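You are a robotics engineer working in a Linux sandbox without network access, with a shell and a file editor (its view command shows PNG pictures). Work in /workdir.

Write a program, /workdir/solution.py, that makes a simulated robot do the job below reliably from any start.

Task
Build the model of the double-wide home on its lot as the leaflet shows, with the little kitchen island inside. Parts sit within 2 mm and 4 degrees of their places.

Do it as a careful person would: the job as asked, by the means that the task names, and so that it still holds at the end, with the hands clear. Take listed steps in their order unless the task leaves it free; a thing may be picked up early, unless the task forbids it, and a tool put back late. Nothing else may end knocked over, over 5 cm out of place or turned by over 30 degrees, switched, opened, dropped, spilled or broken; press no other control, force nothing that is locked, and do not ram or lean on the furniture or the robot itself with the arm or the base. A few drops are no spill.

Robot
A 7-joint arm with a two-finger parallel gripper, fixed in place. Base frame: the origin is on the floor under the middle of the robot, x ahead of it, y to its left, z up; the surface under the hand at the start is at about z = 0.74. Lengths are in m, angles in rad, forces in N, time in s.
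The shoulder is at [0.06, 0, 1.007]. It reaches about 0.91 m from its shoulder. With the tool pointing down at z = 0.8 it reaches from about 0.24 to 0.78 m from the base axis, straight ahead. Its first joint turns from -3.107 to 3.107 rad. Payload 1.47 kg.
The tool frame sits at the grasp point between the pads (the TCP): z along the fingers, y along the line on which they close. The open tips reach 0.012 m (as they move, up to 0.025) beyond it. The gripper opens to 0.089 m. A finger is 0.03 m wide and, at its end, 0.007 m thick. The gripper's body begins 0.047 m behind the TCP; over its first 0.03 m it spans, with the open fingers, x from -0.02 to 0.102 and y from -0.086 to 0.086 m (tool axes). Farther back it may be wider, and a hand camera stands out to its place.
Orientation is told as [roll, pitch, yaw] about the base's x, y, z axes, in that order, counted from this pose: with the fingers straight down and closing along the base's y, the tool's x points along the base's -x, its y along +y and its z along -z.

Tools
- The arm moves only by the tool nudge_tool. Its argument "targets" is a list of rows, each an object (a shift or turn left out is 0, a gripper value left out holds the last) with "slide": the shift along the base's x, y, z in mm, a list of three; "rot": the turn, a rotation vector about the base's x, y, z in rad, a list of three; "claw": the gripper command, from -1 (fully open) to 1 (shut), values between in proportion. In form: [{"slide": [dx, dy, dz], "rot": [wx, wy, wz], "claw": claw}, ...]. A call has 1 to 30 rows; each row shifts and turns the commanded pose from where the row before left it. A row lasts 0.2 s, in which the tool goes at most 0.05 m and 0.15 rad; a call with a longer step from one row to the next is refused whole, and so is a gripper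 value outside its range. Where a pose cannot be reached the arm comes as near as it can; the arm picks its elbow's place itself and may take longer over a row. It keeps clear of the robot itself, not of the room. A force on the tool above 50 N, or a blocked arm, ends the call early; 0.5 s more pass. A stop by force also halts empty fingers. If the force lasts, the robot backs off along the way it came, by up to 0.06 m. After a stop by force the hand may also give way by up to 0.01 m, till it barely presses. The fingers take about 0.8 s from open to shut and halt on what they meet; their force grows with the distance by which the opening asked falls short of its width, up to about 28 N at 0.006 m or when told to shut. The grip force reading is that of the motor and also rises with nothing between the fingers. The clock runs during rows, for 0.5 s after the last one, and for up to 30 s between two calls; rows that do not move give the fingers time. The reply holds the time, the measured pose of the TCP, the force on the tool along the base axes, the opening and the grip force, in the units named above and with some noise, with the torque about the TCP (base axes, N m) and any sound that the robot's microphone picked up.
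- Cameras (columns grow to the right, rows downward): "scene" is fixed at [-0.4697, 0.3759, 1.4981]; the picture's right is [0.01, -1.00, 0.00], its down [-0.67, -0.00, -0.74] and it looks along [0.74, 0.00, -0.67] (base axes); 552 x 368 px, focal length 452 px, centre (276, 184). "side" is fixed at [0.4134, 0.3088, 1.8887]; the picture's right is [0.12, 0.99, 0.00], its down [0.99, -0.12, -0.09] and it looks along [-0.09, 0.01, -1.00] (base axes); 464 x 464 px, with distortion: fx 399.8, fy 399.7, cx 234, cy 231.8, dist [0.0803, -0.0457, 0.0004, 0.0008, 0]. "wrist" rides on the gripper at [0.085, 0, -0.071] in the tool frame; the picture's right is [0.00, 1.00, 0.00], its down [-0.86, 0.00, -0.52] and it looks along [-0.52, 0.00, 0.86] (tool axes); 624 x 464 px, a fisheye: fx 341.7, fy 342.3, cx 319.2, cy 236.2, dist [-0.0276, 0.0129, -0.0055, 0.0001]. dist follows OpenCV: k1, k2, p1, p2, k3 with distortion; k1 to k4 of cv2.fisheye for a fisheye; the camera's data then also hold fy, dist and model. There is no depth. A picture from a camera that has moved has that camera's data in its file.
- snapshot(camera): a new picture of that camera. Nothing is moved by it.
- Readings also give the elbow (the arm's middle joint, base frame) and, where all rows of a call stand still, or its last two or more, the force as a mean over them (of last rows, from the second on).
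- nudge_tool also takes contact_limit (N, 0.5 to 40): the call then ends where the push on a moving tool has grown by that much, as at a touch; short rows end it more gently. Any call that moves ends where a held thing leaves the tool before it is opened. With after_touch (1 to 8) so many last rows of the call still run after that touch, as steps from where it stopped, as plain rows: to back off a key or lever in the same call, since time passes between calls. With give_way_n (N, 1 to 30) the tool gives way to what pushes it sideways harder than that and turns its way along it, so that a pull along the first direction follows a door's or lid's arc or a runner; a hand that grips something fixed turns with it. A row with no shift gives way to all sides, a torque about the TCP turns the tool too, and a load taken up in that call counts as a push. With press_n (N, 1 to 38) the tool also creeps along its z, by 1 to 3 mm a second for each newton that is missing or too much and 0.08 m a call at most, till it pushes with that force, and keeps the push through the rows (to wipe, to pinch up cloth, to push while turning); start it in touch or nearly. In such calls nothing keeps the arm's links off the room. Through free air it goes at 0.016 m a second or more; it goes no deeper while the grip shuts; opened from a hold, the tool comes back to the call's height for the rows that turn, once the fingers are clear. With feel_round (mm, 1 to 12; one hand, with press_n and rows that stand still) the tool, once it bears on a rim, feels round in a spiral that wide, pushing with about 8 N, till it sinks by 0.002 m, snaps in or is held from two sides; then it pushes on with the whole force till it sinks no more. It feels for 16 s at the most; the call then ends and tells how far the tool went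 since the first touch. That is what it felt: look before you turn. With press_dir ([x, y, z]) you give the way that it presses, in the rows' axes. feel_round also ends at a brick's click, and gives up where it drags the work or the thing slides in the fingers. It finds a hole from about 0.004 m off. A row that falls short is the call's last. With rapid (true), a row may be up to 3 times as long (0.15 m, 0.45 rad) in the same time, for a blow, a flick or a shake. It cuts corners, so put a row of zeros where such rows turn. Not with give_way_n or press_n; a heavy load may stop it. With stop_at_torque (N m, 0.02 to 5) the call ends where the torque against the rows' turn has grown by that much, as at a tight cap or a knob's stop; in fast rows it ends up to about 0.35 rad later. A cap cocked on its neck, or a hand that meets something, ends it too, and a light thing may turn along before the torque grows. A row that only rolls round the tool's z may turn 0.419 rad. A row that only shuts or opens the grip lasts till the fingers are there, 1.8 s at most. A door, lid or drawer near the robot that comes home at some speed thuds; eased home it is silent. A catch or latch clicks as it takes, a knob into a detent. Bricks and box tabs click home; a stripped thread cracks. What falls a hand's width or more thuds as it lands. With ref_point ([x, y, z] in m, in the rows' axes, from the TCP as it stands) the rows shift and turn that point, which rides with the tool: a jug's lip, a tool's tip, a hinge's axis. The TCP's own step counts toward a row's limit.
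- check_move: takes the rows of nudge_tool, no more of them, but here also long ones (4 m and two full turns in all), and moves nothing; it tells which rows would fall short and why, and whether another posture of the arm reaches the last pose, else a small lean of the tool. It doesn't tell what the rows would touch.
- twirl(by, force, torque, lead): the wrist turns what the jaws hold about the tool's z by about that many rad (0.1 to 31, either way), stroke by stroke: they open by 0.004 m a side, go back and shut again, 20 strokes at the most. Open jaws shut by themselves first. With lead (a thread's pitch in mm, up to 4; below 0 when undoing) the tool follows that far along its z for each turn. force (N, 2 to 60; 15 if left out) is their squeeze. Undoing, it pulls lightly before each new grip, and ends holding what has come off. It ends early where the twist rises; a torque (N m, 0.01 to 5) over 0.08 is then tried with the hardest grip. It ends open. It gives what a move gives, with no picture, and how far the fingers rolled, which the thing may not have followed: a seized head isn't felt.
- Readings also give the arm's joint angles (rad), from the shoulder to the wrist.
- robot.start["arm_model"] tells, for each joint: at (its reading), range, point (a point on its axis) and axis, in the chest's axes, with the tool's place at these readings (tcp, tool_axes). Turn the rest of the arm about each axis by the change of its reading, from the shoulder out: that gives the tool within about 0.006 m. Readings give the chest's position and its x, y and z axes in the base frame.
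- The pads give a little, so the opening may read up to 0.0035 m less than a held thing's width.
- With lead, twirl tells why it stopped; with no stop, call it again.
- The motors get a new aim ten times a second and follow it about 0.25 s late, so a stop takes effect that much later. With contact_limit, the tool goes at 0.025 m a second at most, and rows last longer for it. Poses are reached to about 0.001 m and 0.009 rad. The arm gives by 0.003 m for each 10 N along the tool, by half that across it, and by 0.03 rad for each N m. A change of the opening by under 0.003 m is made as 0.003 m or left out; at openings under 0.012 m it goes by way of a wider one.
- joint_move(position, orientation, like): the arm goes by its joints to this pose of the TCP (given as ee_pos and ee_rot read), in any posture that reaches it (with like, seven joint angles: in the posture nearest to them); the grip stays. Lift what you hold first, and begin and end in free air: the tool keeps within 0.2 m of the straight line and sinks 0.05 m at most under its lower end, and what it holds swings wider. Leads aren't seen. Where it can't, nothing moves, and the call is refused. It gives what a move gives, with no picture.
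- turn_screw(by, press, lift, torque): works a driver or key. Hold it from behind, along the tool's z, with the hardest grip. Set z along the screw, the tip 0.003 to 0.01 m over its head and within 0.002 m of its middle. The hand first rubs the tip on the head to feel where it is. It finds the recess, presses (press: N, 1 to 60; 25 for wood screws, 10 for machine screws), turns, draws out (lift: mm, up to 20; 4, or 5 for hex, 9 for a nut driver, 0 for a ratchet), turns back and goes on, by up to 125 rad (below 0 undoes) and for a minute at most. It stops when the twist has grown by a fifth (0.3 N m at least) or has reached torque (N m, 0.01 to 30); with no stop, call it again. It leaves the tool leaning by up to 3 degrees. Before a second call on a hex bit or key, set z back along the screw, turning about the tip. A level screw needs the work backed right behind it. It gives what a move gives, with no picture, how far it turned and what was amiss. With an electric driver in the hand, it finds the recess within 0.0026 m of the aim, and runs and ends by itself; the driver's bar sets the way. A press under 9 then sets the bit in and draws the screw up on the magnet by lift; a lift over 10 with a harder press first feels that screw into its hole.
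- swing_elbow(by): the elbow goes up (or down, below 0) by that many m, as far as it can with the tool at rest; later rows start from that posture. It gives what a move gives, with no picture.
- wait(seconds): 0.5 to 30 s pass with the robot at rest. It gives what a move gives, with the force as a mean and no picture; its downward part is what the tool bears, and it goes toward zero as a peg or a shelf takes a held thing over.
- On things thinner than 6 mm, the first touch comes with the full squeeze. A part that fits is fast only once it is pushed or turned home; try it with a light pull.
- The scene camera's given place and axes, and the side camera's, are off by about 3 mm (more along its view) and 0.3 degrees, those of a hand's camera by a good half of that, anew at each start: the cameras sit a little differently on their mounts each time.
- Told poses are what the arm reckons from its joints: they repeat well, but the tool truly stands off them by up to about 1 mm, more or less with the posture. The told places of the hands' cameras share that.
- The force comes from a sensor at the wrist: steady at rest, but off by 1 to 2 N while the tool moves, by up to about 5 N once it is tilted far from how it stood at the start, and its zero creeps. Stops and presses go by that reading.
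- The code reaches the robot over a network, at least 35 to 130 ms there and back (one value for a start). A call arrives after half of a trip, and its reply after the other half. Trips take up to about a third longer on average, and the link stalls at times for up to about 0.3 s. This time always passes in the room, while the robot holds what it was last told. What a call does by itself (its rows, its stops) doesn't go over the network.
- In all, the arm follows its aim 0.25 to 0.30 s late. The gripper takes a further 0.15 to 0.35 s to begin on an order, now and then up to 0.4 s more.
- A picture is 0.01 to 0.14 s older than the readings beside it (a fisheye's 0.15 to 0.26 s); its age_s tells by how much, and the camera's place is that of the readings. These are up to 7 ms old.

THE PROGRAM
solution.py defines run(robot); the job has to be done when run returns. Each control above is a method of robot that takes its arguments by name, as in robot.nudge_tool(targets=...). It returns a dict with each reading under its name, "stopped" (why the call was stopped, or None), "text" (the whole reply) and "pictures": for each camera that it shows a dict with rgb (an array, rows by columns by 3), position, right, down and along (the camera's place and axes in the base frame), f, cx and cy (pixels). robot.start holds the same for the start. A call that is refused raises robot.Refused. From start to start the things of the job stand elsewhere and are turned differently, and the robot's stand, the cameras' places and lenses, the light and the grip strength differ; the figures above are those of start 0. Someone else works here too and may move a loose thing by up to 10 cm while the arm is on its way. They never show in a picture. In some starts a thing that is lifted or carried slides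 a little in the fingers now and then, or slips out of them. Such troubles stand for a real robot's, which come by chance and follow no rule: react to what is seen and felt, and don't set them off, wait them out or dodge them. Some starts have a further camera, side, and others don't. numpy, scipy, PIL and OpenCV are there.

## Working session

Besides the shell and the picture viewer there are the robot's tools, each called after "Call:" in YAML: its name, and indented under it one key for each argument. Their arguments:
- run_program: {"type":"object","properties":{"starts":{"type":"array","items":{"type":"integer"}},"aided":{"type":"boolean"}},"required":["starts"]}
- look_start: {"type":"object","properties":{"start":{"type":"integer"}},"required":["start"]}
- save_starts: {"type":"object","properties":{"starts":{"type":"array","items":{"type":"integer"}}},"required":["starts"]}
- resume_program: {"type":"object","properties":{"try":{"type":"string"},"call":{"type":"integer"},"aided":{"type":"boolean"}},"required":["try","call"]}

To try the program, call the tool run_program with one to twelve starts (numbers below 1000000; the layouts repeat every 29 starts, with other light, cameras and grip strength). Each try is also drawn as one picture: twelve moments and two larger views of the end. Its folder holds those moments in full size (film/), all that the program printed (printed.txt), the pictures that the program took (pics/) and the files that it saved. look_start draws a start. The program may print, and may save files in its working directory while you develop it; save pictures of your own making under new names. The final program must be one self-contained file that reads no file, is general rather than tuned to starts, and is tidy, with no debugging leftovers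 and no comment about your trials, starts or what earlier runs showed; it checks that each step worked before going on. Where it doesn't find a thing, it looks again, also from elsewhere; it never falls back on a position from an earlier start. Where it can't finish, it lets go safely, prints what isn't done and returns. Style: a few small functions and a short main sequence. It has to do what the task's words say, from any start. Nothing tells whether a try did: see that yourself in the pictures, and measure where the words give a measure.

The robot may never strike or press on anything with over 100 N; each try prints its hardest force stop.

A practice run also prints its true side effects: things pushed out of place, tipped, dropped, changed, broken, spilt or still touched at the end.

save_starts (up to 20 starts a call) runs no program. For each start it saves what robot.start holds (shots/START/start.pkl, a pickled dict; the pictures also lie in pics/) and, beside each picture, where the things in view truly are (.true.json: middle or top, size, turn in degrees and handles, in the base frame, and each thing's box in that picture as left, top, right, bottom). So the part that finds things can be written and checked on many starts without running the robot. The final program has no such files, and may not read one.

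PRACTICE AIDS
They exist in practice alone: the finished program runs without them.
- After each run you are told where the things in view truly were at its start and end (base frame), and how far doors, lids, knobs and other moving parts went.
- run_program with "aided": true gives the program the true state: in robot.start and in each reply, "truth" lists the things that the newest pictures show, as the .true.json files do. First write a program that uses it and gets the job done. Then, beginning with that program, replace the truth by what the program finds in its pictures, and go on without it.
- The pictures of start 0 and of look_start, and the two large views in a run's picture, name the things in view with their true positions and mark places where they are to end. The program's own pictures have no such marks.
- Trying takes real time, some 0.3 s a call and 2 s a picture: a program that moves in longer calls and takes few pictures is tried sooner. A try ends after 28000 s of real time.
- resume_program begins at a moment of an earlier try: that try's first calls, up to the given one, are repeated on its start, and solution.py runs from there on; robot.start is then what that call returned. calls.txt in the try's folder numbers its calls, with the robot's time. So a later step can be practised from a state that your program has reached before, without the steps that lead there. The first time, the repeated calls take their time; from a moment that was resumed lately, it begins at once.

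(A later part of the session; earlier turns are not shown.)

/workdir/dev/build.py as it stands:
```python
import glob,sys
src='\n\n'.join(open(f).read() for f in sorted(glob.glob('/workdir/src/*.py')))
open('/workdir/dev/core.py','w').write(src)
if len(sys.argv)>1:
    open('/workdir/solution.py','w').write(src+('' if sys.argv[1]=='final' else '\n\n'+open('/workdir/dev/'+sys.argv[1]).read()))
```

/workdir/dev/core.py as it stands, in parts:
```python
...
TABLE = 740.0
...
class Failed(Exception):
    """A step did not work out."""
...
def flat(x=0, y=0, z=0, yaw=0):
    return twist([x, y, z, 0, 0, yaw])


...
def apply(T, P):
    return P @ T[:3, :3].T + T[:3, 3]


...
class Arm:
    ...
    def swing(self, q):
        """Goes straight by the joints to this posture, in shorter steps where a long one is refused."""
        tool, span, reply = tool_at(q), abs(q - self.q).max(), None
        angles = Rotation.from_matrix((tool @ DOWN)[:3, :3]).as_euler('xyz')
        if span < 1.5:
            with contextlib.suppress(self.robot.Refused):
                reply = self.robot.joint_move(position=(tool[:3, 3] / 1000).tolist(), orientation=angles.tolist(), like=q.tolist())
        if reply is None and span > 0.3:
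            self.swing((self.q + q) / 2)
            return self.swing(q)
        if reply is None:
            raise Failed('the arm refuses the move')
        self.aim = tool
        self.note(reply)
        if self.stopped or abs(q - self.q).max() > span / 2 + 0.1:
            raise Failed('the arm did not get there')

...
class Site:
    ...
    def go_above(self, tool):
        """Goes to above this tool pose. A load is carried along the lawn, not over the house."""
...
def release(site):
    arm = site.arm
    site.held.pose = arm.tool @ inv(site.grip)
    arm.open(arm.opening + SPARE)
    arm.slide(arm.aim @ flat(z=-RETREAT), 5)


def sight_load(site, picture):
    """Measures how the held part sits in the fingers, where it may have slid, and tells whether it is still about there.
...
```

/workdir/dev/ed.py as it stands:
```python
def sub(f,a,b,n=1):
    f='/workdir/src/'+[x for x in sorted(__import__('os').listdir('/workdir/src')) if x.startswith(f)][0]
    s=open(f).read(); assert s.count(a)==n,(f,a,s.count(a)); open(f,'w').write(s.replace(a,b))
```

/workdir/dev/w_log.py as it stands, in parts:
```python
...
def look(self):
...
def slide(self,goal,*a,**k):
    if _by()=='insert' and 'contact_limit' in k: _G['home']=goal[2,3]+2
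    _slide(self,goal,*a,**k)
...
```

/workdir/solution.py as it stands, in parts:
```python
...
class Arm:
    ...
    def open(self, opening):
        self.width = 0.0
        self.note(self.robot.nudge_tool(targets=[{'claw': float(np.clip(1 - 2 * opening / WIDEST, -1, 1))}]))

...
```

```bash
cd /workdir; cat src/60_site.py src/70_job.py
```

```text
# ---------------------------------------------------------------- moving about and looking

class Site:
    """What is known of the table and the things on it, with the arm's ways to move and to look there."""

    def __init__(self, robot):
        self.arm = Arm(robot)
        self.mount = inv(self.arm.tool) @ camera_pose(robot.start['pictures']['wrist'])
        self.correction, self.white, self.table = np.eye(4), None, None
        self.lot, self.leaflet = Thing('lot', lot_shape()), Thing('leaflet', leaflet_shape())
        self.parts, self.fixtures = kit(self.lot), [slab(310)]
        self.held = self.grip = None

    def things(self):
        return [thing for thing in (self.lot, self.leaflet, *self.parts) if thing.pose is not None]

    def built(self):
        return [self.lot] + [part for part in self.parts if part.seated()]

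    def to_do(self):
        return [part for part in self.parts if not part.seated()]

    def neighbours(self, part):
        """The other loose parts that lie near a part, the nearest first."""
        loose = [other for other in self.to_do() if other.pose is not None and other is not part]
        gaps = {other: other.shape.distance(apply(inv(other.pose), part.centre())) for other in loose}
        return sorted((other for other in loose if gaps[other] < 130), key=gaps.get)

    def on_table(self, P):
        """At which of these spots a part may lie."""
        x, y, _ = apply(inv(self.table), P).T
        return (abs(x) < 750) & (-380 < y) & (y < 90)

    def balls(self):
        hand = hand_balls(self.arm.opening)
        return np.vstack([load_balls(self.held, self.grip), hand]) if self.arm.width else hand

    def cruise(self):
        """The height at which the hand and its load clear all parts."""
        lying = [part for part in self.parts if part.pose is not None and not (self.arm.width and part is self.held)]
        return max([CRUISE] + [apply(part.pose, part.shape.corners)[:, 2].max() - TABLE + 20 for part in lying])

    def climb(self, more=0.0):
        high = aloft(self.arm.aim, self.balls(), self.cruise() + more)
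        if high[2, 3] > self.arm.tool[2, 3] + 3:
            self.arm.slide(high)

    def travel(self, goal):
        """Goes to this posture over everything on the table."""
        self.climb()
        stops = route(self.arm.q, goal, self.balls(), [slab(self.cruise() - 20)] + self.fixtures)
        if stops is None:
            raise Failed('there is no free way')
        for q in stops[1:]:
            self.arm.swing(q)

    def go_above(self, tool):
        """Goes to above this tool pose. A load is carried along the lawn, not over the house."""
        stops = approach(tool, self.balls(), self.fixtures, self.cruise())
        if stops is None:
            raise Failed('the place is out of reach')
        lot, high = self.lot.pose, tool_at(stops[0])
        here, there = (inv(lot) @ self.arm.tool)[:2, 3], (inv(lot) @ high)[:2, 3]
        turnings = np.clip([here[0], there[0]], -190, 190)
        for x in turnings if self.arm.width and np.ptp(turnings) > 60 else []:
            q = posture(frame(lot[:3, :2] @ ([x, -50] - there)) @ high, self.fixtures, stops[0])
            if q is not None and norm([x, -50] - there) > 40 and room(q[None], self.balls(), self.fixtures).min() > 12:
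                self.travel(q)
        self.travel(stops[0])

    def look(self):
        shot = self.arm.picture()
        if self.arm.width:
            self.held.pose = self.arm.tool @ inv(self.grip)
        white = np.array([1.35, 1.27, 1.16]) * shot['rgb'].mean() if self.white is None else self.white
        return Picture(shot, self.arm.tool, self.arm.opening, self.correction, white)

    def look_at(self, spot, distance, side, lean=0.0):
        """Takes a picture of a spot from above, with the camera on about this side of the hand and leaning that way."""
        obstacles, distance = [slab(self.cruise() - 20)] + self.fixtures, distance + self.cruise() - CRUISE
        for farther, more, turn in itertools.product((0, 50), (0, -0.2, 0.2, -0.45, 0.45), (0, 0.5, -0.5, 1, -1)):
            camera = flat(*spot[:2], TABLE, side + turn) @ pitched(lean + more) @ flat(z=distance + farther) @ DOWN @ flat(yaw=-np.pi / 2)
            q = posture(camera @ inv(self.mount), obstacles)
            if q is not None and awkwardness(q) < 1.3 and room(q[None], self.balls(), obstacles).min() > 12:
                with contextlib.suppress(Failed):
                    self.travel(q)
                    return self.look()
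        return None

    def look_round(self, spot, distance):
        """Pictures of a spot from three sides."""
        back = heading(self.table) + np.pi / 2
        pictures = [self.look_at(spot, distance, back + turn, lean) for turn, lean in ((1.3, 0.4), (0, 0), (-1.3, 0.4))]
        if not any(pictures):
            raise Failed('the camera does not get there')
        return list(filter(None, pictures))


def find_lot(site):
    """Finds the lot and the leaflet behind it from high up, and returns the pictures taken."""
    pictures = []
    for azimuth, reach in ((0.4, 350), (-0.3, 350), (1.1, 350), (0.1, 450), (0.8, 450), (-1.1, 350), (1.9, 350)):
        picture = site.look_at(SHOULDER + apply(flat(yaw=azimuth), np.array([reach, 0, 0])), 470, azimuth, 0.15)
        if picture and site.lot.pose is None:
            identify([site.lot], [picture], [], within(SHOULDER, 800))
        if picture and site.lot.pose is not None:
            concrete = apply(site.lot.pose, stripe(-50, 50, 40, 12))
            if site.white is None:
                site.white = picture.white = np.median(picture.sample(picture.project(concrete)), 0)
            pictures.append(picture)
            identify([site.leaflet], [picture], [site.lot], within(site.lot.centre(), 450))
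        if site.leaflet.pose is not None:
            return pictures
    raise Failed('the lot and its leaflet are not in sight')


def survey(site):
    """Finds the lot, the leaflet and the parts, and measures how the camera sits on the hand."""
    site.arm.rise(max(1100 - site.arm.tool[2, 3], 0))
    pictures = find_lot(site)
    stand = bar(-210, 210, (-47, 0), (47, 0), (3, 300), (8, 300))
    window = [box(-2000, 2000, 112, 500, 0, 1000), box(-2000, 2000, 96, 500, 0, 68)]
    site.fixtures = [obstacle(site.leaflet.pose, stand, *window)]
    site.table = site.leaflet.pose @ flat(x=(inv(site.leaflet.pose) @ site.lot.pose)[0, 3])
    back = heading(site.table) + np.pi / 2
    pictures += [site.look_at(site.lot.centre(), 270, back + turn, 0.3) for turn in (np.pi / 2, -np.pi / 2)]
    views = [site.look_at(apply(site.table, np.array([x, -140, 0])), 290, back) for x in (-440, -250, 250, 410)]
    site.correction = calibrate(site.lot, list(filter(None, pictures + views)), [site.leaflet])
    for picture in filter(None, views):
        picture.pose = picture.told @ site.correction
    identify(site.parts, list(filter(None, views)), site.things(), site.on_table)
    search(site, site.arm.tool[:3, 3])


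def sight_building(site, picture, about):
    """Fits the lot and all that is built on it to the picture, best of all about some pose, and tells whether they are there."""
    built, level = site.built(), flat(*site.lot.pose[:2, 3], TABLE, heading(site.lot.pose)) @ inv(site.lot.pose)
    for thing in built:
        thing.pose = level @ thing.pose
    best, move = 0.0, None
    for shift in (2, 6, 12):
        if best < 0.7:
            support, trial = fit(built, [picture], (shift, shift, 1, 0.004, 0.004, shift / 200), site.things(), level @ about)
            best, move = (support, trial) if support > best + 0.03 else (best, move)
    for thing in built * bool(best > 0.5):
        thing.pose = move @ thing.pose
    return best > 0.5


def check_lot(site, pictures):
    """Brings the place of the lot up to date, if the pictures show enough of it."""
    picture = max(pictures, key=lambda picture: picture.share(site.lot, site.things()))
    if picture.share(site.lot, site.things()) > 0.15 and not sight_building(site, picture, site.lot.pose):
        built, before = site.built()[1:], site.lot.pose
        identify([site.lot], pictures, [site.leaflet], within(site.lot.centre(), 300))
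        for part in built:
            part.pose = site.lot.pose @ inv(before) @ part.pose


def is_there(site, part, pictures):
    """Whether the pictures leave no doubt that the part is about where it was. A loose part is fitted to them."""
    share, k = max((picture.share(part, site.things()) * (norm(picture.pose[:3, 3] - part.centre()) < 420), k)
                   for k, picture in enumerate(pictures))
    if share < (0.2 if part.seated() else 0.1):
        return True
    slack, pivot = sliding(part, 0.7 if part.seated() else 2)
    support, move = fit([part], [pictures[k]], slack, site.things(), pivot)
    if part.seated():
        return support > 0.5
    part.pose = move @ part.pose if support > 0.35 else part.pose
    return support > 0.35


def best_sighting(site, part, pictures, allowed, guesses):
    """The score and the pose of the part's clearest sighting in the pictures, with some guessed poses among those tried."""
    known = site.things()
    views, guesses = [View(picture, known) for picture in pictures], [part.at(pose) for pose in guesses]
    found = [(judge(guess, views, known, True), guess) for guess in guesses] + sightings(part, views, known, allowed, True)
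    return max(((score, seen.pose) for score, seen in found), key=lambda sighting: sighting[0], default=(0, None))


def locate(site, part, pictures):
    """Looks in the pictures for a part that may lie anyhow, and makes sure of it in new ones."""
    part.pose, seats = None, part.seats()[:2] if part.holder in site.built() else []
    score, pose = best_sighting(site, part, pictures, site.on_table, seats)
    if score > part.shape.sure / 2:
        spot = part.at(pose).centre()
        score, pose = best_sighting(site, part, site.look_round(spot, 240), within(spot, 40 + 1.3 * part.shape.high[0]), [pose, *seats])
    if score > part.shape.sure:
        part.pose = pose
        if part.seated():
            part.pose = min(part.seats(), key=part.offset)
        elif pose[2, 2] > 0.996 and abs(pose[2, 3] - TABLE) < 3:
            part.pose = flat(*pose[:2, 3], TABLE, heading(pose))


def search(site, near):
    """Looks for the parts whose place is not known, all over the table, beginning near a spot."""
    spots = apply(site.table, np.array(list(itertools.product((-450, -230, 0, 210, 400), (-220, -80), (0,)))))
    for spot in sorted(spots, key=lambda spot: norm((spot - near)[:2])):
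        missing = [part for part in site.parts if part.pose is None]
        with contextlib.suppress(Failed):
            pictures = missing and site.look_round(spot, 270)
            for part in missing:
                locate(site, part, pictures)


def take_stock(site, spot):
    """Checks all that is round a spot, and finds the parts that are not where they were."""
    pictures = site.look_round(spot, 270)
    check_lot(site, pictures)
    doubted = {part: None for part in site.parts if part.pose is None}
    doubted.update({part: part.pose for part in site.parts if part.pose is not None and not is_there(site, part, pictures)})
    for part in doubted:
        part.pose = None
    for part, pose in doubted.items():
        part.pose = pose
        if pose is None or not is_there(site, part, pictures):
            locate(site, part, pictures)
    search(site, spot)
# ---------------------------------------------------------------- handling a part

def descend(arm, tool, way=(0, 0, 1)):
    """Goes onto the line that runs this way through a tool pose, then along it to the pose or to a touch just before it."""
    start = frame(np.multiply(way, (arm.aim - tool)[:3, 3] @ way)) @ tool
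    if norm((start - arm.aim)[:3, 3]) > 1.5:
        arm.slide(start)
    arm.slide(tool, 5, contact_limit=4)
    if arm.stopped and norm((tool - arm.tool)[:3, 3]) > 2.5:
        raise Failed('the hand met something on its way')


def pick(site, part, move):
    """Takes the part up with the grip of this move."""
    arm, back = site.arm, move.reach @ flat(z=-RETREAT)

    def sight():
        picture = site.look()
        for other in [part, *site.neighbours(part)]:
            if not is_there(site, other, [picture]):
                other.pose = None
                raise Failed(f'the {other.name} is not where it was')

    site.held, site.grip = part, move.grip
    site.climb()
    arm.open(move.width + SPARE)
    site.go_above(part.pose @ back)
    sight()
    descend(arm, part.pose @ back)
    sight()
    descend(arm, part.pose @ move.reach, arm.aim[:3, 2])
    touched = arm.stopped
    sight()
    short = (part.pose @ move.reach - arm.tool)[:3, 3]
    if norm(short) > 4:
        raise Failed('the fingers are not round it')
    if norm(short) > 0.7 and not touched:
        arm.slide(frame(short) @ arm.aim, contact_limit=4)
    miss = untwist(inv(part.pose @ move.reach) @ arm.tool)
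    site.grip = move.grip @ twist(miss * [1, 0, 1, 0, 1, 0])
    arm.open(0)
    if not -4 < arm.opening - move.width < 2:
        part.pose = None
        raise Failed('the fingers did not close on it')
    arm.width = arm.opening
    arm.rise(15, 5)


def release(site):
    arm = site.arm
    site.held.pose = arm.tool @ inv(site.grip)
    arm.open(arm.opening + SPARE)
    arm.slide(arm.aim @ flat(z=-RETREAT), 5)


def sight_load(site, picture):
    """Measures how the held part sits in the fingers, where it may have slid, and tells whether it is still about there.

    The picture does not tell how far off a tiny part is, so that is taken to be as deep in the fingers as it was.
    """
    tool, part = site.arm.tool, site.held
    level = tool @ pitched(np.arctan2(-tool[2, 0], -tool[2, 2]))
    support, move = fit([part], [picture], (0.3, 0.4, 0.08, 0.003, 0.001, 0.003), site.things(), tool)
    better, slip = fit([part], [picture], (2.5, 0.4, 4, 0.003, 0.07, 0.003), site.things(), level)
    if better > support + 0.08:
        centre = apply(slip, part.centre())
        ray = (centre - picture.pose[:3, 3]) * (part.centre() - centre)[2] / (centre - picture.pose[:3, 3])[2]
        support, move = better, frame(ray * (part.shape.high.max() < 20)) @ slip
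    if support > 0.4:
        site.grip = inv(move @ part.pose) @ tool
    return support > 0.4


def insert(site, part, which):
    """Brings the held part to this one of its seats, pushes it home and lets go."""
    arm = site.arm

    def above(height, aside=0.0):
        return frame(site.lot.pose[:3, :3] @ [0, aside, height]) @ part.seats()[which] @ site.grip

    def height():
        return (arm.tool - above(0))[2, 3]

    def sight():
        picture = site.look()
        if not sight_building(site, picture, part.seats()[which]):
            raise Failed('the lot is not where it was')
        if part.holder is not site.lot:
            holder = part.holder.pose
            part.holder.pose = fit([part.holder], [picture], (0.4, 0.4, 0.2, 0.002, 0.002, 0.003), site.things(), holder)[1] @ holder
        if not sight_load(site, picture):
            raise Failed('it does not sit in the fingers as it did')

    site.go_above(above(0, part.aside))
    sight()
    descend(arm, above(part.hover, part.aside))
    sight()
    for _ in range(4):
        arm.slide(above(part.hover), 2)
        sight()
        arm.slide(above(part.hover - 2), 2)
        arm.slide(above(-2), 1.2, contact_limit=3.5)
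        if part.small and 1.2 < height() - part.depth < 8:
            site.grip = flat(z=height() - part.depth) @ site.grip
            continue
        for search in ({}, {'feel_round': 4}):
            arm.press(5.5, **search)
            if height() < part.depth - 2:
                arm.press(9)
            if height() < (part.depth / 2 if part.small else 2):
                return release(site)
    raise Failed('it does not go home')


def check_seat(site, part, which):
    """Looks whether the part that was just let go sits in its seat."""
    picture, part.pose = site.look(), flat(z=3) @ part.seats()[which]
    sight_building(site, picture, part.seats()[which])
    part.pose = part.seats()[which]
    support, move = fit([part], [picture], (2, 2, 2, 0.04, 0.02, 0.02), site.things(), part.pose)
    if support < 0.55 or part.offset(move @ part.pose) > 2.6:
        part.pose = None
        raise Failed('it is not seen to sit in its seat')


def set_down(site, place):
    """Lowers the held part to this place till it touches, and lets go."""
    arm = site.arm
    sight_load(site, site.look())
    arm.slide(flat(z=15) @ place @ site.grip, 5, contact_limit=4)
    if not arm.stopped:
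        arm.slide(flat(z=-8) @ place @ site.grip, 1.2, contact_limit=4)
    release(site)
    site.held.pose = place


def free_hand(site):
    """Lays down what the hand holds, on a free place if it gets to one, and goes up with the fingers open."""
    arm, part = site.arm, site.held
    if not arm.width and aloft(arm.aim, site.balls(), site.cruise() - 20)[2, 3] > arm.aim[2, 3]:
        arm.open(max(arm.opening + 4, 14))
        arm.slide(arm.aim @ flat(z=-RETREAT), 5)
    if arm.width:
        things = [thing for thing in site.things() + site.fixtures if thing is not part]
        places = np.array([place for rest in part.rests() for place in free_places(part, rest, site.table, things)]).reshape(-1, 4, 4)
        costs = difficulty(places @ site.grip, np.full(len(places), arm.width), [slab(0), *things]) - places[:, 2, 2]
        for place in places[np.argsort(costs + norm((places @ site.grip - arm.tool)[:, :3, :3], axis=(1, 2)))[:6]]:
            with contextlib.suppress(Failed):
                if arm.width:
                    site.go_above(place @ site.grip)
                    set_down(site, place)
    if arm.width:
        pose = arm.tool @ inv(site.grip)
        set_down(site, flat(z=TABLE - apply(pose, part.shape.corners)[:, 2].min()) @ pose)
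    site.climb()
    arm.open(WIDEST)


# ---------------------------------------------------------------- the job

def advance(site, part):
    """Takes the part to its seat, or to a free place from which that will be easier, or else takes another out of its way."""
    if part.pose is None:
        raise Failed('it is nowhere to be seen')
    things = site.things() + site.fixtures
    move = next_move(part, site.table, things)
    for neighbour in site.neighbours(part):
        if move.goal is None:
            part, move = neighbour, move_aside(neighbour, site.table, things)
    if move.goal is None:
        raise Failed('there is no way to grip it')
    which = np.argmin([norm(move.goal - seat) for seat in part.seats()])
    pick(site, part, move)
    if part.at(move.goal).seated():
        insert(site, part, which)
        check_seat(site, part, which)
    else:
        site.go_above(move.goal @ site.grip)
        set_down(site, move.goal)


def recover(site, part, why):
    """Frees the hand after a mishap, and finds out where things now are."""
    print(f'{part.name}: {why}')
    spot = site.arm.tool[:3, 3]
    if isinstance(why, Slipped):
        site.held.pose = None
    elif site.held is part:
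        part.shunned.append(site.grip)
    with contextlib.suppress(Failed):
        free_hand(site)
        take_stock(site, spot)


def build(site):
    """Works through the leaflet till a last look finds every part in its seat, or one part has had too many tries."""
    tries = {part: 0 for part in site.parts}
    while site.to_do() and max(tries.values()) < 12:
        part = site.to_do()[0]
        tries[part] += 6 if part.pose is None else 1
        try:
            advance(site, part)
            if not site.to_do():
                free_hand(site)
                take_stock(site, site.lot.centre())
        except Failed as why:
            recover(site, part, why)


def run(robot):
    site = Site(robot)
    try:
        survey(site)
        build(site)
    except Failed as why:
        print(f'Stopped: {why}')
    with contextlib.suppress(Failed):
        free_hand(site)
        site.climb(80)
    if site.to_do():
        print('Not built in:', ', '.join(part.name for part in site.to_do()))
```

```bash
cd /workdir/dev; python3 - <<'EOF'
from ed import sub
sub('40', """        if self.stopped or abs(q - self.q).max() > span / 2 + 0.1:
""", """        if self.stopped or norm((tool - self.tool)[:3, 3]) > 15 or abs(q - self.q)[3:].max() > 0.6:
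""")
sub('70', '''def set_down(site, place):
    """Lowers the held part to this place till it touches, and lets go."""
    arm = site.arm
    sight_load(site, site.look())
    arm.slide(flat(z=15) @ place @ site.grip, 5, contact_limit=4)
    if not arm.stopped:
        arm.slide(flat(z=-8) @ place @ site.grip, 1.2, contact_limit=4)
    release(site)
    site.held.pose = place
''', '''def lower(site, place):
    """Lowers the held part towards this place till something touches, and tells how far above the place that is."""
    arm = site.arm
    sight_load(site, site.look())
    arm.slide(flat(z=15) @ place @ site.grip, 5, contact_limit=4)
    if not arm.stopped:
        arm.slide(flat(z=-8) @ place @ site.grip, 1.2, contact_limit=4)
    return (arm.tool - place @ site.grip)[2, 3]


def set_down(site, place):
    site.go_above(place @ site.grip)
    if lower(site, place) > 20:
        raise Failed('the hand met something on its way')
    release(site)
    site.held.pose = place
''')
sub('70', '''        for place in places[np.argsort(costs + norm((places @ site.grip - arm.tool)[:, :3, :3], axis=(1, 2)))[:6]]:
            with contextlib.suppress(Failed):
                if arm.width:
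                    site.go_above(place @ site.grip)
                    set_down(site, place)
    if arm.width:
        pose = arm.tool @ inv(site.grip)
        set_down(site, flat(z=TABLE - apply(pose, part.shape.corners)[:, 2].min()) @ pose)
''', '''        for k in np.argsort(costs + norm((places @ site.grip - arm.tool)[:, :3, :3], axis=(1, 2))):
            with contextlib.suppress(Failed):
                if arm.width and costs[k] < np.inf:
                    set_down(site, places[k])
    if arm.width:
        pose = arm.tool @ inv(site.grip)
        lower(site, flat(z=TABLE - apply(pose, part.shape.corners)[:, 2].min()) @ pose)
        release(site)
''')
sub('70', '''        site.go_above(move.goal @ site.grip)
        set_down(site, move.goal)
''', '''        set_down(site, move.goal)
''')
EOF
cat w_log.py; echo ------; cat chaos_tail.py; echo -----; cat chk.py; cat tv.sh
```

```text
# ---- development logging wrapper
import pickle as _pk, time as _tm, sys as _sys
np.set_printoptions(precision=2,suppress=True,linewidth=170)
_NAME={'back chassis':'model chassis','front chassis':'model chassis','grey section':'grey model section','cream section':'cream model section','island':'model island','porch':'model porch','stairway':'model stairway','canopy':'porch canopy','sign':'yard sign','tree':'model tree','lot':'model lot','leaflet':'model leaflet'}
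_G=dict(n=0,t=0,site=None,truth=None,reply=None,pic=-1)
_out=open('trace.txt','w')
def _by(k=2): return _sys._getframe(k).f_code.co_name
def _p(*a): print(f"[{_G['n']} t{_G['t']:.0f} c{_tm.process_time():.0f}]",*a,file=_out,flush=True)
class _Robot:
    def __init__(s,r): s.r=r; s.start=r.start; s.Refused=r.Refused
    def __getattr__(s,k):
        f=getattr(s.r,k)
        def g(**kw):
            try: r=f(**kw)
            except s.r.Refused as e: _p('REFUSED',k,str(e)[:200]); raise
            _G['n']+=1; _G['t']=r.get('time',_G['t']); _G['reply']=r
            if r.get('truth'): _G['truth']=r['truth']
            if k=='nudge_tool':
                rows=kw['targets']; sh=np.sum([x.get('slide',[0,0,0]) for x in rows],0)
                if r['stopped'] or 'claw' in rows[0] or 'feel_round' in kw: _p('   nudge',sh,np.round(rows[0].get('claw',0),2),'->',1000*np.array(r['ee_pos']),'F',np.array(r['wrist_force']),'op',round(1000*r['opening'],1),(r['stopped'] or '').replace('; the commanded pose is now the measured one',''),*[l[32:] for l in r['text'].split('\n') if l.startswith('the tool went')])
            elif r.get('stopped'): _p('  ',k,r['stopped'])
            t=r.get('text','')
            for line in t.split('\n'):
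                if any(w in line.lower() for w in('sound','heard','thud','click','microphone')): _p('   ',line[:150])
            return r
        return g
def _terr(th):
    c=[t for t in _G['truth'] or [] if t['name']==_NAME.get(th.name,th.name)]
    if not c or th.pose is None: return ''
    mid=apply(th.pose,(th.shape.low+th.shape.high)/2); t=min(c,key=lambda t:norm(1000*np.array(t['centre'])-mid))
    per=np.degrees(th.turn); return f"truth-est {(1000*np.array(t['centre'])-mid).round(1)} yaw {(t['yaw']-np.degrees(heading(th.pose))+per/2)%per-per/2:.1f} tilt {t['tilt']}/{np.degrees(np.arccos(th.pose[2,2].clip(-1,1))):.0f}"
_look=Site.look
def look(self):
    p=_look(self); _G['pic']+=1; _G['site']=self
    _pk.dump(dict(cam={k:v for k,v in _G['reply']['pictures']['wrist'].items()},tool=p.tool,opening=self.arm.opening,q=self.arm.q,correction=self.correction,white=p.white,truth=_G['truth'],poses={t.name:t.pose for t in self.things()},built=[t.name for t in self.built()],held=self.arm.width and self.held.name,grip=self.grip,table=self.table,by=_by()),open(f"look{_G['pic']:03d}.pkl",'wb'))
    x=''
    if self.arm.width and _G['truth']:
        th=self.held; c=[t for t in _G['truth'] if t['name']==_NAME.get(th.name,th.name)]
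        if c:
            mid=apply(th.pose,(th.shape.low+th.shape.high)/2); t=min(c,key=lambda t:norm(1000*np.array(t['centre'])-mid)); x=f"INHAND {(apply(inv(p.tool),1000*np.array(t['centre']))-apply(inv(_G['grip0']),(th.shape.low+th.shape.high)/2)).round(1)} tilt {t['tilt']}"
    _p(f"look {_G['pic']}",_by(),x); return p
Site.look=look
_fit=fit
def fit(things,pictures,slack,others,pivot):
    r=_fit(things,pictures,slack,others,pivot); by=_by()
    if by not in('judge',):
        d=untwist(inv(pivot)@r[1]@pivot); _p(f'   fit:{by} {things[0].name}+{len(things)-1} {r[0]:.2f} sh{pictures[0].share(things[0],others):.2f}',d[:3].round(1),(1000*d[3:]).round(),_terr(things[0].at(r[1]@things[0].pose)))
    return r
_best=best_sighting
def best_sighting(site,part,*a):
    r=_best(site,part,*a); _p(f'   SIGHT {part.name} {r[0]:.2f}',_terr(part.at(r[1]))); return r
_identify=identify
def identify(things,*a,**k):
    r=_identify(things,*a,**k)
    for t in things: _p('   identify',t.name,'-' if t.pose is None else t.pose[:3,3].round(),_terr(t))
    return r
_plan=plan
def plan(part,*a,**k):
    r=_plan(part,*a,**k)
    if _by()=='next_move': _p('PLAN',part.name,f'{r.cost:.1f}','' if r.grip is None else f'w{r.width} at {r.grip[:3,3].round(1)} lean {np.degrees(lean(part.pose@r.reach)):.0f}/{np.degrees(lean(r.goal@r.grip)):.0f} skew {np.degrees(untwist(r.reach@inv(r.grip))[3:]).round()} head {np.degrees(heading(r.grip)):.0f} to {r.goal[2,:3].round(1)} {r.goal[:3,3].round()}')
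    return r
_cal=calibrate
def calibrate(*a): X=_cal(*a); v=untwist(X); _p('CALIB',v[:3],1000*v[3:]); return X
_init=Failed.__init__
def _finit(self,*a): _init(self,*a); _p('FAILED',*a)
Failed.__init__=_finit
_slide=Arm.slide
def slide(self,goal,*a,**k):
    if _by()=='insert' and 'contact_limit' in k: _G['home']=goal[2,3]+2
    _slide(self,goal,*a,**k)
_press=Arm.press
def press(self,f,**k): a=self.tool[:3,3]; _press(self,f,**k); _p(f'   PRESS {f} {k} from {a[2]-_G["home"]:.1f} to {self.tool[2,3]-_G["home"]:.1f}',(self.tool[:3,3]-a)[:2].round(1))
Arm.press=press
Arm.slide=slide
_pick=pick
def pick(site,*a):
    try: _pick(site,*a); _p('PICKED miss',untwist(inv(a[1].grip)@site.grip)[:3].round(1),'op',site.arm.width-a[1].width)
    finally: _G['grip0']=site.grip
_take=take_stock
def take_stock(site,spot):
    _p('STOCK'); _take(site,spot); _p('STOCKED',[p.name for p in site.to_do()][:1],'missing',[p.name for p in site.parts if p.pose is None])
_run=run
def run(robot):
    _run(_Robot(robot)); _p('END')
_swing=Arm.swing
def swing(self,q):
    a=self.q
    try: _swing(self,q)
    finally:
        if norm(link_frames(q)[3][0]-link_frames(self.q)[3][0])>25: _p('   SWING off',a,q,self.q)
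Arm.swing=swing
------
_R=np.random.default_rng(int(_tm.time()))
_CHAOS=0.7
class _Rec(Exception): pass
def _drop(site,tool):
    arm=site.arm; site.climb(); q0=arm.q; path=[q0]; real=arm.swing
    def fake(q): path.append(q); arm.q=q
    arm.swing=fake
    try: site.go_above(tool)
    finally: del arm.swing; arm.q=q0
    segs=[between(a,b,6) for a,b in zip(path,path[1:])]; qs=np.vstack(segs); P=link_frames(qs)[6][0]; s=np.r_[0,np.cumsum(norm(np.diff(P,axis=0),axis=1))]
    k=int(np.searchsorted(s,_R.uniform(0,max(s[-1]-30,1)))); k=min(k,len(qs)-2); n=0
    for seg in segs:
        if n+len(seg)<=k+1: arm.swing(seg[-1]); n+=len(seg)
        else: break
    f=(k-n)/len(seg); d=unit(P[min(k+8,n+len(seg)-1)]-P[k])
    if k-n>2: arm.swing(qs[k])
    v=_R.uniform(15,45)*max(np.sin(np.pi*f),.1); w=arm.width; arm.width=0.0; arm.aim=None
    arm.note(arm.robot.nudge_tool(targets=[{'slide':(v*d).tolist(),'claw':float(1-2*(w+8)/WIDEST)}]*2))
    _p('CHAOS',site.held.name,f'at {s[k]:.0f} of {s[-1]:.0f} v {5*v:.0f} lot-frame',apply(inv(site.lot.pose),arm.tool[:3,3]).round()); raise Slipped('chaos')
_insert=insert
def insert(site,part,which):
    if not hasattr(part,'dropped'):
        part.dropped=True
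        if _R.uniform()<_CHAOS: _drop(site,part.seats()[which]@site.grip)
    _insert(site,part,which)
-----
# chk.py run... : summary of a run's trace
import sys,glob,subprocess
for r in sys.argv[1:]:
  for d in sorted(glob.glob(f'/workdir/runs/{r}*')):
    n=d.split('/')[-1]; print('==',n)
    print(subprocess.run(f"./tv.sh {n} 'FAIL|CHAOS|REFUS|SWING|missing \\[.+\\]|PRESS 5.5 \\{{.f' | cut -c1-130",shell=True,capture_output=True,text=True).stdout,end='')
#!/bin/bash
# tv.sh run [grep pattern]
cat $(ls -d /workdir/runs/$1* | tail -1)/trace.txt | sed 's/stopped in row \([0-9]*\): the force on the tool changed.*/TOUCH\1/; s/truth-est/T/; s/  */ /g; s/\[ /[/g; s/^\[\([0-9]*\) t[0-9]* c[0-9]*\]/\1/' | grep -E "${2:-.}"
```

```bash
cd /workdir; cat src/30_vision.py src/35_find.py
```

```text
# ---------------------------------------------------------------- seeing

NUDGES = [twist(1e-4 * axis) for axis in np.eye(6)]


def camera_pose(shot):
    axes = Rotation.from_matrix(np.stack([shot['right'], shot['down'], shot['along']], 1))
    return frame(1000 * np.array(shot['position']), axes.as_matrix())


class Picture:
    """A picture of the wrist camera, with the hand that stood in it."""

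    def __init__(self, shot, tool, opening, correction, white):
        self.told = camera_pose(shot)
        self.pose, self.tool, self.hand = self.told @ correction, tool, hand_shape(opening)
        self.image, self.white = shot['rgb'].astype(np.float32), white
        self.centre, self.focal = np.array([shot['cx'], shot['cy']]), np.array([shot['f'], shot['fy']])
        self.lens = np.r_[shot['dist'][::-1], 1]
        rows = cv2.blur(self.image, (1, 3))
        self.grain = 1 + 1.5 * np.median(norm(rows[:, 1:] - rows[:, :-1], axis=2))

    def project(self, P, pose=None):
        x, y, z = np.moveaxis(apply(inv(self.pose if pose is None else pose), P), -1, 0)
        r = np.hypot(x, y) + 1e-9
        angle = np.minimum(np.arctan2(r, z), 1.5)
        return self.centre + self.focal * np.stack([x, y], -1) * (angle * np.polyval(self.lens, angle ** 2) / r)[..., None]

    def sample(self, uv):
        spots = uv.astype(np.float32).reshape(len(uv), -1, 2)
        return cv2.remap(self.image, spots, None, cv2.INTER_CUBIC, borderMode=cv2.BORDER_REPLICATE).reshape(*uv.shape[:-1], 3)

    def likeness(self, colours, tint):
        """How well colours of this picture agree with a tint, from 0 to 1."""
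        r, g, b = np.moveaxis(np.log(np.maximum(colours, 1) / self.white), -1, 0)
        noise = 0.6 * self.grain / (self.white.mean() * np.exp(tint[2]))
        spread = tint[3] * np.array([0.06 + noise + 0.25 * abs(tint[0]), 0.06 + noise + 0.25 * abs(tint[1]), 0.55])
        return np.exp(-0.5 * (((np.stack([r - g, b - g, (r + g + b) / 3], -1) - tint[:3]) / spread) ** 2).sum(-1))

    def paint(self, thing, others):
        """For each of the thing's tints, the summed likeness of the spots that show, and their number."""
        sums = []
        for tint, spots in thing.shape.paint:
            P = apply(thing.pose, spots)
            seen = self.shows(P, [*others, thing])
            sums.append((self.likeness(self.sample(self.project(P)), tint)[seen].sum(), seen.sum()))
        return np.array(sums)

    def shows(self, P, things=()):
        """Which points lie in the picture, hidden neither by the hand nor by the things."""
        uv, eye = self.project(P), self.pose[:3, 3]
        seen = ((uv > 6) & (uv < np.array(self.image.shape[1::-1]) - 7)).all(1) & (norm((uv - self.centre) / self.focal, axis=1) < 1.02)
        for solid in self.hand:
            seen[seen] = ~solid.hides(apply(inv(self.tool), P[seen]), apply(inv(self.tool), eye), -2.5)
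        for thing in things:
            seen[seen] = ~thing.shape.hides(apply(inv(thing.pose), P[seen]), apply(inv(thing.pose), eye))
        return seen

    def edges(self, things, others):
        """The points of the things' edges that show, and the edges' directions there."""
        found = [np.zeros((2, 0, 3))]
        for thing in things:
            seen = thing.shape.seen_from(apply(inv(thing.pose), self.pose[:3, 3]))
            P, D = apply(thing.pose, thing.shape.points[seen]), thing.shape.along[seen] @ thing.pose[:3, :3].T
            seen = self.shows(P, [other for other in (*things, *others) if other is not thing])
            found.append((P[seen], D[seen]))
        return [np.vstack(column) for column in zip(*found)]

    def share(self, thing, others):
        """The share of the thing's edge points that show."""
        return len(self.edges([thing], others)[0]) / len(thing.shape.points)

    def cues(self, things, others, pivot, reach, most=np.inf):
        """What the picture holds across the things' edges, at every half pixel up to reach.

        For each edge point: by how many pixels it crosses its edge per unit twist of the pivot,
        the change of colour across the edge, and how clearly each change is a parallel edge.
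        """
        P, D = self.edges(things, others)
        if not len(P):
            return np.zeros((0, 6)), *np.zeros((2, 0, 4 * reach + 1), np.float32)
        P, D = P[::int(len(P) / most) + 1], D[::int(len(P) / most) + 1]
        uv = self.project(P)
        along = unit(self.project(P + 0.1 * D) - uv)
        normal = along[:, ::-1] * [1, -1]
        moved = np.array([self.project(apply(pivot @ nudge @ inv(pivot), P)) for nudge in NUDGES])
        offsets = np.arange(-2 * reach - 1, 2 * reach + 2)[:, None, None] / 2
        colours = self.sample(uv[:, None, None] + offsets * normal[:, None, None] + [[-1.5], [0], [1.5]] * along[:, None, None])
        slopes = norm((colours[:, 2:] - colours[:, :-2]).mean(2), axis=2)
        askew = norm(colours[:, 1:-1, 2] - colours[:, 1:-1, 0], axis=2)
        peaks = slopes >= cv2.dilate(slopes, np.ones((1, 3), np.uint8))
        crests = peaks * slopes ** 4 / (slopes ** 4 + (self.grain ** 2 + 0.5 * askew ** 2) ** 2)
        return 1e4 * ((moved - uv) * normal).sum(2).T, slopes, crests


def borne_out(crests):
    """How well each edge point has an edge within a pixel of it."""
    return (crests * [0.5, 1, 1, 1, 0.5]).max(1)


def guess(levers, crests, slack, offset, size=400):
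    """The twist that puts most edge points on edges, for a pivot that is off its prior by offset. Found by evolution."""
    width = crests.shape[1]
    starts, levers = np.arange(len(levers)) * width, np.float32(2 * levers.T)

    def score(twists, soft):
        at = (np.float32(twists) @ levers + width / 2).clip(0, width - 1).astype(int)
        return soft.take(at + starts).mean(1) * np.exp(-0.005 * (((twists + offset) / slack) ** 2).sum(1))

    swarm = slack * RANDOM.normal(size=(size, 6)) * RANDOM.uniform(0.3, 1.3, (size, 1))
    for blur in np.geomspace(max(0.2 * norm(levers.T * slack) / len(starts) ** 0.5, 1.2), 1.2, 5):
        soft = cv2.GaussianBlur(crests, (0, 1), blur)
        scores = score(swarm, soft)
        for _ in range(4):
            leaders, (a, b) = RANDOM.choice(np.argsort(-scores)[:size // 10], size), RANDOM.choice(swarm, (2, size))
            trials = swarm + RANDOM.uniform(0, 1, (size, 1)) * (swarm[leaders] - swarm) + RANDOM.uniform(0, 0.6, (size, 1)) * (a - b)
            better = score(trials, soft)
            swarm[better > scores], scores = trials[better > scores], np.maximum(better, scores)
    return swarm[scores.argmax()]


def refinement(levers, slopes, crests, slack, offset):
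    """The twist that draws edge points to the nearest edges, for a pivot that is off its prior by offset."""
    crests, rows = crests[:, 1:-1] * np.exp(-np.arange(-3, 4) ** 2 / 8), np.arange(len(levers))
    k = crests.argmax(1)
    a, b, c = (slopes[rows, k + j] for j in range(3))
    off = (k - 3) / 2 + np.clip((a - c) / np.minimum(a - 2 * b + c, -1e-6), -1, 1) / 4
    weighted = levers.T * crests[rows, k] / (1 + 4 * off ** 2)
    return np.linalg.solve(weighted @ levers + np.diag(slack ** -2), weighted @ off - offset / slack ** 2)


def fit(things, pictures, slack, others, pivot):
    """The share of the things' edge points that the pictures bear out, and the common move after which they do.

    The slack tells how far the things may be off, as a twist of the pivot.
    """
    slack, offset, others = np.array(slack), np.eye(4), [other for other in others if other not in things]
    for reach in (40, 10, 2, 2, 2, 1):
        move, most = pivot @ offset @ inv(pivot), 300 // len(pictures) if reach > 2 else 1500
        moved = [thing.at(move @ thing.pose) for thing in things]
        cues = [picture.cues(moved, others, pivot @ offset, reach, most) for picture in pictures]
        levers, slopes, crests = (np.vstack(column) for column in zip(*cues))
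        if len(levers) < 10:
            return 0.0, move
        if reach > 2:
            offset = offset @ twist(guess(levers, crests, slack * reach / 40, untwist(offset) * reach / 40))
        elif reach > 1:
            offset = offset @ twist(refinement(levers, slopes, crests, slack, untwist(offset)))
    return borne_out(crests).sum() / (len(levers) + 5), move


def calibrate(lot, pictures, others):
    """How the camera truly sits on the hand, from pictures of the lot taken from several sides."""
    sightings = []
    for picture in pictures:
        support, move = fit([lot], [picture], (3, 3, 3, 0.01, 0.01, 0.02), others, lot.pose)
        if support > 0.5:
            seen = lot.at(move @ lot.pose)
            P = picture.edges([seen], others)[0][::10]
            sightings.append((picture, apply(inv(seen.pose), P), picture.project(P)))

    def errors(v):
        pose = lot.pose @ flat(v[0], v[1], TABLE - lot.pose[2, 3], v[2])
        pixels = [picture.project(apply(pose, P), picture.told @ twist(v[3:])) - uv for picture, P, uv in sightings]
        return np.r_[np.ravel(np.vstack(pixels or [0])) / 4, v / [20, 20, 0.1, 2, 2, 2, 0.004, 0.004, 0.004]]

    v = least_squares(errors, np.zeros(9), x_scale='jac').x
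    lot.pose = lot.pose @ flat(v[0], v[1], TABLE - lot.pose[2, 3], v[2])
    return twist(v[3:])
# ---------------------------------------------------------------- finding things

class View:
    """A picture cast onto the table, as maps of the evidence for tints and for edges that are not those of known things."""

    SIZE = 400

    def __init__(self, picture, known):
        self.picture, self.maps = picture, {}
        self.eye, self.height = picture.pose[:3, 3].tolist(), float(picture.pose[2, 3] - TABLE)
        self.cell = self.height / 150
        self.origin = (self.eye[:2] + picture.pose[:2, 2] * self.height - self.cell * self.SIZE / 2).tolist()
        P = np.moveaxis(np.mgrid[:self.SIZE, :self.SIZE, :1][..., 0], 0, -1) * self.cell + [*self.origin, TABLE]
        self.image = picture.sample(cv2.resize(picture.project(P), None, fx=2, fy=2))
        self.seen = picture.shows(P.reshape(-1, 3), [thing for thing in known if thing.shape.tall]).reshape(P.shape[:2])
        gy, gx = (cv2.Sobel(self.image, cv2.CV_32F, *order, scale=1 / 8) for order in ((1, 0), (0, 1)))
        xx, yy, xy = (np.einsum('ijk,ijk->ij', a, b) for a, b in ((gx, gx), (gy, gy), (gx, gy)))
        self.edges = np.array([self.halved((((yy - xx) * cos - 2 * xy * sin) / (xx + yy + float(picture.grain) ** 2 / 2)).clip(0) ** 2, 0.12)
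                               for cos, sin in ring(0, 0, 0, 1, 8)[:, :2].tolist()])
        self.known, D = picture.edges(known, [])
        self.support = borne_out(picture.cues(known, [], np.eye(4), 1)[2])
        for shift, i, j, k in itertools.product((-0.8, 0.8), *[(-1, 0, 1)] * 3):
            at = (self.cells((self.known + shift * D).T, D.T) + (k * self.SIZE + i) * self.SIZE + j) % self.edges.size
            self.edges.flat[at] = self.edges.flat[at].clip(0, 0.2)

    def halved(self, one, unseen):
        return np.where(self.seen, cv2.resize(np.float32(one), self.seen.shape, interpolation=cv2.INTER_AREA), np.float32(unseen))

    def evidence(self, blur, tint=None):
        """How much a tint, or else an edge in each of eight directions, stands out within blur of each cell."""
        if (blur, tint) not in self.maps:
            if tint:
                maps = [self.halved(self.picture.likeness(cv2.blur(self.image, (2, 2)), tint), 0.2)]
            else:
                maps = [cv2.dilate(one, np.ones((2 * blur + 1,) * 2, np.uint8)) for one in self.edges]
            maps = [cv2.GaussianBlur(one, (0, 0), max(0.7 * blur, 0.5)) for one in maps]
            self.maps[blur, tint] = np.ravel([one - (0.45 if tint else 0.65) * cv2.blur(one, (61, 61) if tint else (31, 31)) for one in maps])
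        return self.maps[blur, tint]

    def cells(self, P, D=None):
        """Where points, or edges through them in the directions D, fall in the maps. The coordinates come first."""
        depth = np.maximum(self.eye[2] - P[2], 20)
        u, v = ((P[k] - self.eye[k]) / depth for k in (0, 1))
        i, j = ((slope * (self.height / self.cell) + ((self.eye[k] - self.origin[k]) / self.cell + 0.5)).clip(0, self.SIZE - 1).astype(np.int32)
                for k, slope in enumerate((u, v)))
        layer = 0 if D is None else (np.arctan2(D[1] + v * D[2], D[0] + u * D[2]) * (8 / np.pi) + 16.5).astype(np.int32) % 8
        return (layer * self.SIZE + i) * self.SIZE + j


class Sketch:
    """A few of the edge points and tinted spots that show from above when a shape rests in some way, about its middle."""

    def __init__(self, shape, rest):
        eye, (x, y, _) = apply(inv(rest), np.array([0, 0, 1e4])), abs(rest[:3, :3] @ shape.along.T)
        level = shape.seen_from(eye) & ~shape.hollow & (apply(rest, shape.points)[:, 2] < 100)
        few = np.concatenate([np.resize(RANDOM.permutation(np.flatnonzero(level & way)), 36) for way in (x > y, x <= y)])
        paint = [(tint, spots[~shape.hides(spots, eye, 0)][:24]) for tint, spots in shape.paint]
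        self.tint, spots = max(paint, key=lambda pair: min(len(pair[1]), 6))
        self.points, self.along, self.spots = (np.float32(np.c_[P, np.full(len(P), w)].T) for P, w in (
            (shape.points[few] - shape.middle, 1), (shape.along[few], 0), (spots - shape.middle, 1)))
        self.rest, self.heights = rest, apply(rest, shape.points[few])[:, 2]
        self.hull = shape.corners[ConvexHull(shape.corners).vertices][::len(shape.corners) // 100 + 1] - shape.middle

    def rate(self, poses, views, blur):
        """How well the views agree with the sketch in each of the poses. Edges that all run one way count less."""
        scores, ways = [], np.exp(np.arange(8) * np.pi / 4 * 1j).astype(np.complex64)
        for batch in np.array_split(np.float32(poses), len(poses) // 400 + 1):
            rows = np.ascontiguousarray(batch[:, :3].swapaxes(0, 1))
            P, D, Q = rows @ self.points, rows @ self.along, rows @ self.spots
            edges, paint = 0, 1
            for view in views:
                cells = view.cells(P, D)
                found = view.evidence(blur).take(cells)
                edges += found.mean(1) - 0.6 * abs((found * ways.take(cells // View.SIZE ** 2)).mean(1))
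                paint *= 0.03 + view.evidence(blur, self.tint).take(view.cells(Q)).mean(1).clip(0)
            scores.append(edges * paint ** (0.6 / len(views)))
        return np.concatenate(scores)

    def landed(self, poses, relief):
        """The poses, raised or lowered so that the shape is neither in the table nor in the air."""
        low = TABLE - (poses[:, 2, :3] @ self.hull.T).min(1)
        poses[:, 2, 3] = poses[:, 2, 3].clip(low, low + relief(poses[:, :3, 3]))
        return poses


def relief_of(things):
    """A function that tells how high the things stand near given spots."""
    def cells(P):
        return tuple((P[:, :2] / 5 + 200).astype(int).clip(0, 399).T)

    tops = np.zeros((400, 400), np.float32)
    for thing in things:
        P = apply(thing.pose, thing.shape.points)
        np.maximum.at(tops, cells(P), (P[:, 2] - TABLE + 2) * (not thing.shape.tall))
    tops = cv2.dilate(tops, np.ones((11, 11), np.uint8))
    return lambda P: tops[cells(P)]


def spreads(shape):
    """The twist that moves the far corners of a shape by about one along each of its axes."""
    size = (shape.high - shape.low) / 2
    return np.r_[1, 1, 1, 1.5 / np.hypot(np.roll(size, 1), np.roll(size, 2))]


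def first_tries(sketch, views, allowed, relief, tumbled):
    """Random poses that lay some edge of the sketch on an edge that all the views show near its tint."""
    n = 400000
    seeds = np.c_[views[0].origin + RANDOM.uniform(0, View.SIZE * views[0].cell, (n, 2)), TABLE + RANDOM.choice(sketch.heights, n)]
    seeds[::2, 2] += RANDOM.uniform(size=n // 2) * relief(seeds[::2])
    angles = RANDOM.uniform(0, 2 * np.pi, n)
    odds = np.prod([(0.01 + view.evidence(1).take(view.cells(seeds.T, [np.cos(angles), np.sin(angles), 0])).clip(0))
                    * (0.03 + view.evidence(2, sketch.tint).take(view.cells(seeds.T)).clip(0)) for view in views], 0, float)
    odds = odds ** (1.3 / len(views)) * allowed(seeds) + 1e-12
    n = 150000 if tumbled else 40000
    chosen, points = RANDOM.choice(len(seeds), n, p=odds / odds.sum()), RANDOM.integers(len(sketch.heights), size=n)
    tilts = twists(RANDOM.normal(size=(n, 6)) * [0, 0, 0, 0.25, 0.25, 0] * RANDOM.choice([0, tumbled], (n, 1))) @ frame(R=sketch.rest[:3, :3])
    x, y, _, _ = np.einsum('nij,jn->in', tilts, sketch.along[:, points])
    yaws = angles[chosen] - np.arctan2(y, x) + RANDOM.choice([0, np.pi], n)
    poses = twists(yaws[:, None] * np.eye(6)[5]) @ tilts
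    poses[:, :3, 3] = seeds[chosen] - np.einsum('nij,jn->ni', poses[:, :3], sketch.points[:, points])
    return sketch.landed(poses, relief)


def propose(shape, rest, views, allowed, relief, tumbled):
    """Scores and poses near this way of resting that the views speak for: the best of many random ones, improved by trial."""
    sketch, spread = Sketch(shape, rest), spreads(shape) * ([1] * 6 if tumbled else [1, 1, 0, 0, 0, 1])
    poses = first_tries(sketch, views, allowed, relief, tumbled)
    stages = ((2, 400, 25), (1, 150, 60), (0, 40, 100)) if tumbled else ((2, 200, 20), (1, 60, 30), (0, 15, 30))
    for blur, keep, rounds in stages:
        scores = sketch.rate(poses, views, blur)
        best = np.argsort(-scores)[:20000]
        kinds = np.c_[poses[best, :2, 3] / (6 + shape.high[0] / 10), 2 * poses[best, :3, 0]].round()
        best = best[np.union1d(*(np.sort(np.unique(kinds[:, :k], axis=0, return_index=True)[1])[:keep] for k in (2, 5)))]
        poses, scores = poses[best], scores[best]
        for _ in range(rounds):
            steps = RANDOM.normal(size=(len(poses), 6)) * RANDOM.choice([0, 0, 0.4, 1, 2], (len(poses), 6))
            trials = sketch.landed(poses @ twists(steps * spread * (1 + blur)), relief)
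            better = sketch.rate(trials, views, blur)
            poses[better > scores], scores = trials[better > scores], np.maximum(better, scores)
    return [(score, pose @ frame(-shape.middle)) for score, pose in zip(scores, poses)]


def distinct(proposals, thing, count):
    """The best few of the proposed poses, none of them twice and no more than five at one place."""
    chosen = []
    for _, pose in sorted(proposals, key=lambda proposal: -proposal[0]):
        gaps = [norm(apply(pose - other, thing.shape.middle)) for other in chosen]
        again = any(gap < 5 and thing.angle(pose, other) < 0.2 for gap, other in zip(gaps, chosen))
        if len(chosen) < count and not again and sum(gap < 25 for gap in gaps) < 5:
            chosen.append(pose)
    return chosen


def sliding(thing, shift):
    """The slack of a thing that may have slid by about shift, and the level pivot that it refers to."""
    length, (x, y, _) = thing.shape.high[0], thing.pose[:3, 0]
    return (shift * (1 + length / 80), shift, 0.03, 0.001, 0.001, shift / length), flat(*thing.centre(), np.arctan2(y, x))


def judge(thing, views, known, tumbled):
    """Fits the thing to the views that show most of it, and scores it.

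    What counts is its edges, above all those that run the way that is least borne out, and its tints.
    Known edges that show although it would hide them count against it.
    """
    shape = thing.shape
    views = sorted(views, key=lambda view: -view.picture.share(thing, known) / norm(view.eye - thing.centre()))[:3]
    slack, pivot = sliding(thing, 2 if thing.turn > 1 else 8)
    if tumbled:
        slack, pivot = spreads(shape) * [1.5 + shape.high[0] / 10, 1.5, 1.5, 1.3, 1.3, 1.3], thing.pose @ frame(shape.middle)
    support, move = fit([thing], [view.picture for view in views], slack, known, pivot)
    thing.pose = move @ thing.pose
    levers, _, crests = (np.vstack(column) for column in zip(*(view.picture.cues([thing], known, thing.pose, 1) for view in views)))
    ways, back = unit(levers[:, :3]), inv(thing.pose)
    worst = np.linalg.eigvals(np.linalg.solve(ways.T @ ways + np.eye(3), ways.T * borne_out(crests) @ ways + 0.3 * np.eye(3))).real.min()
    hidden = sum((view.support[shape.hides(apply(back, view.known), apply(back, np.array(view.eye)), -0.7)] - 0.2).sum() for view in views)
    edges = ((support * worst) ** 0.5 * len(ways) - max(hidden, 0) * 2.3 / shape.step) / (len(ways) + 0.1 * len(shape.points))
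    paint = sum(view.picture.paint(thing, known) for view in views) + [1.2, 3]
    return edges * (paint[:, 0] / paint[:, 1]).min() ** 0.4 * (1 if thing.pose[2, 2] > 0.8 else 0.88)


def sightings(thing, views, known, allowed, tumbled):
    """Scores and copies of the thing where the views may show it: upright on the table, or tumbled in any way."""
    relief, groups, rests = relief_of([]), [[view] for view in views], [np.eye(4)]
    if tumbled:
        relief, groups, rests = relief_of(known), [views], [rest for rest in thing.rests() if thing.at(rest).centre()[2] < 60]
    twins = []
    for rest in rests:
        proposals = [proposal for group in groups for proposal in propose(thing.shape, rest, group, allowed, relief, tumbled)]
        twins += [thing.at(pose) for pose in distinct(proposals, thing, 8 if twins else 14)]
    scores = [judge(twin, views, known, tumbled) for twin in twins]
    return [(score, twin) for score, twin in zip(scores, twins) if intrusion(twin, known) < 3]


def identify(things, pictures, known, allowed):
    """Gives a pose to those of the things that the pictures show upright on the table, the clearest sightings first."""
    views, known = [View(picture, known) for picture in pictures], list(known)
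    found = [one for thing in {thing.shape: thing for thing in things}.values() for one in sightings(thing, views, known, allowed, False)]
    for score, seen in sorted(found, key=lambda sighting: -sighting[0]):
        wanted = [thing for thing in things if thing.shape is seen.shape and thing not in known]
        if wanted and score > seen.shape.sure and all(max(intrusion(seen, [other]), intrusion(other, [seen])) < 1 for other in known):
            wanted[0].pose = seen.pose
            known.append(wanted[0])


def within(centre, radius):
    """A function that tells which spots lie in this circle."""
    return lambda P: norm(P[:, :2] - centre[:2], axis=1) < radius
```

```bash
cd /workdir; python3 dev/build.py w_log.py; python3 -c "import ast;ast.parse(open('solution.py').read())"; wc -l solution.py
```

```text
1716 solution.py
```

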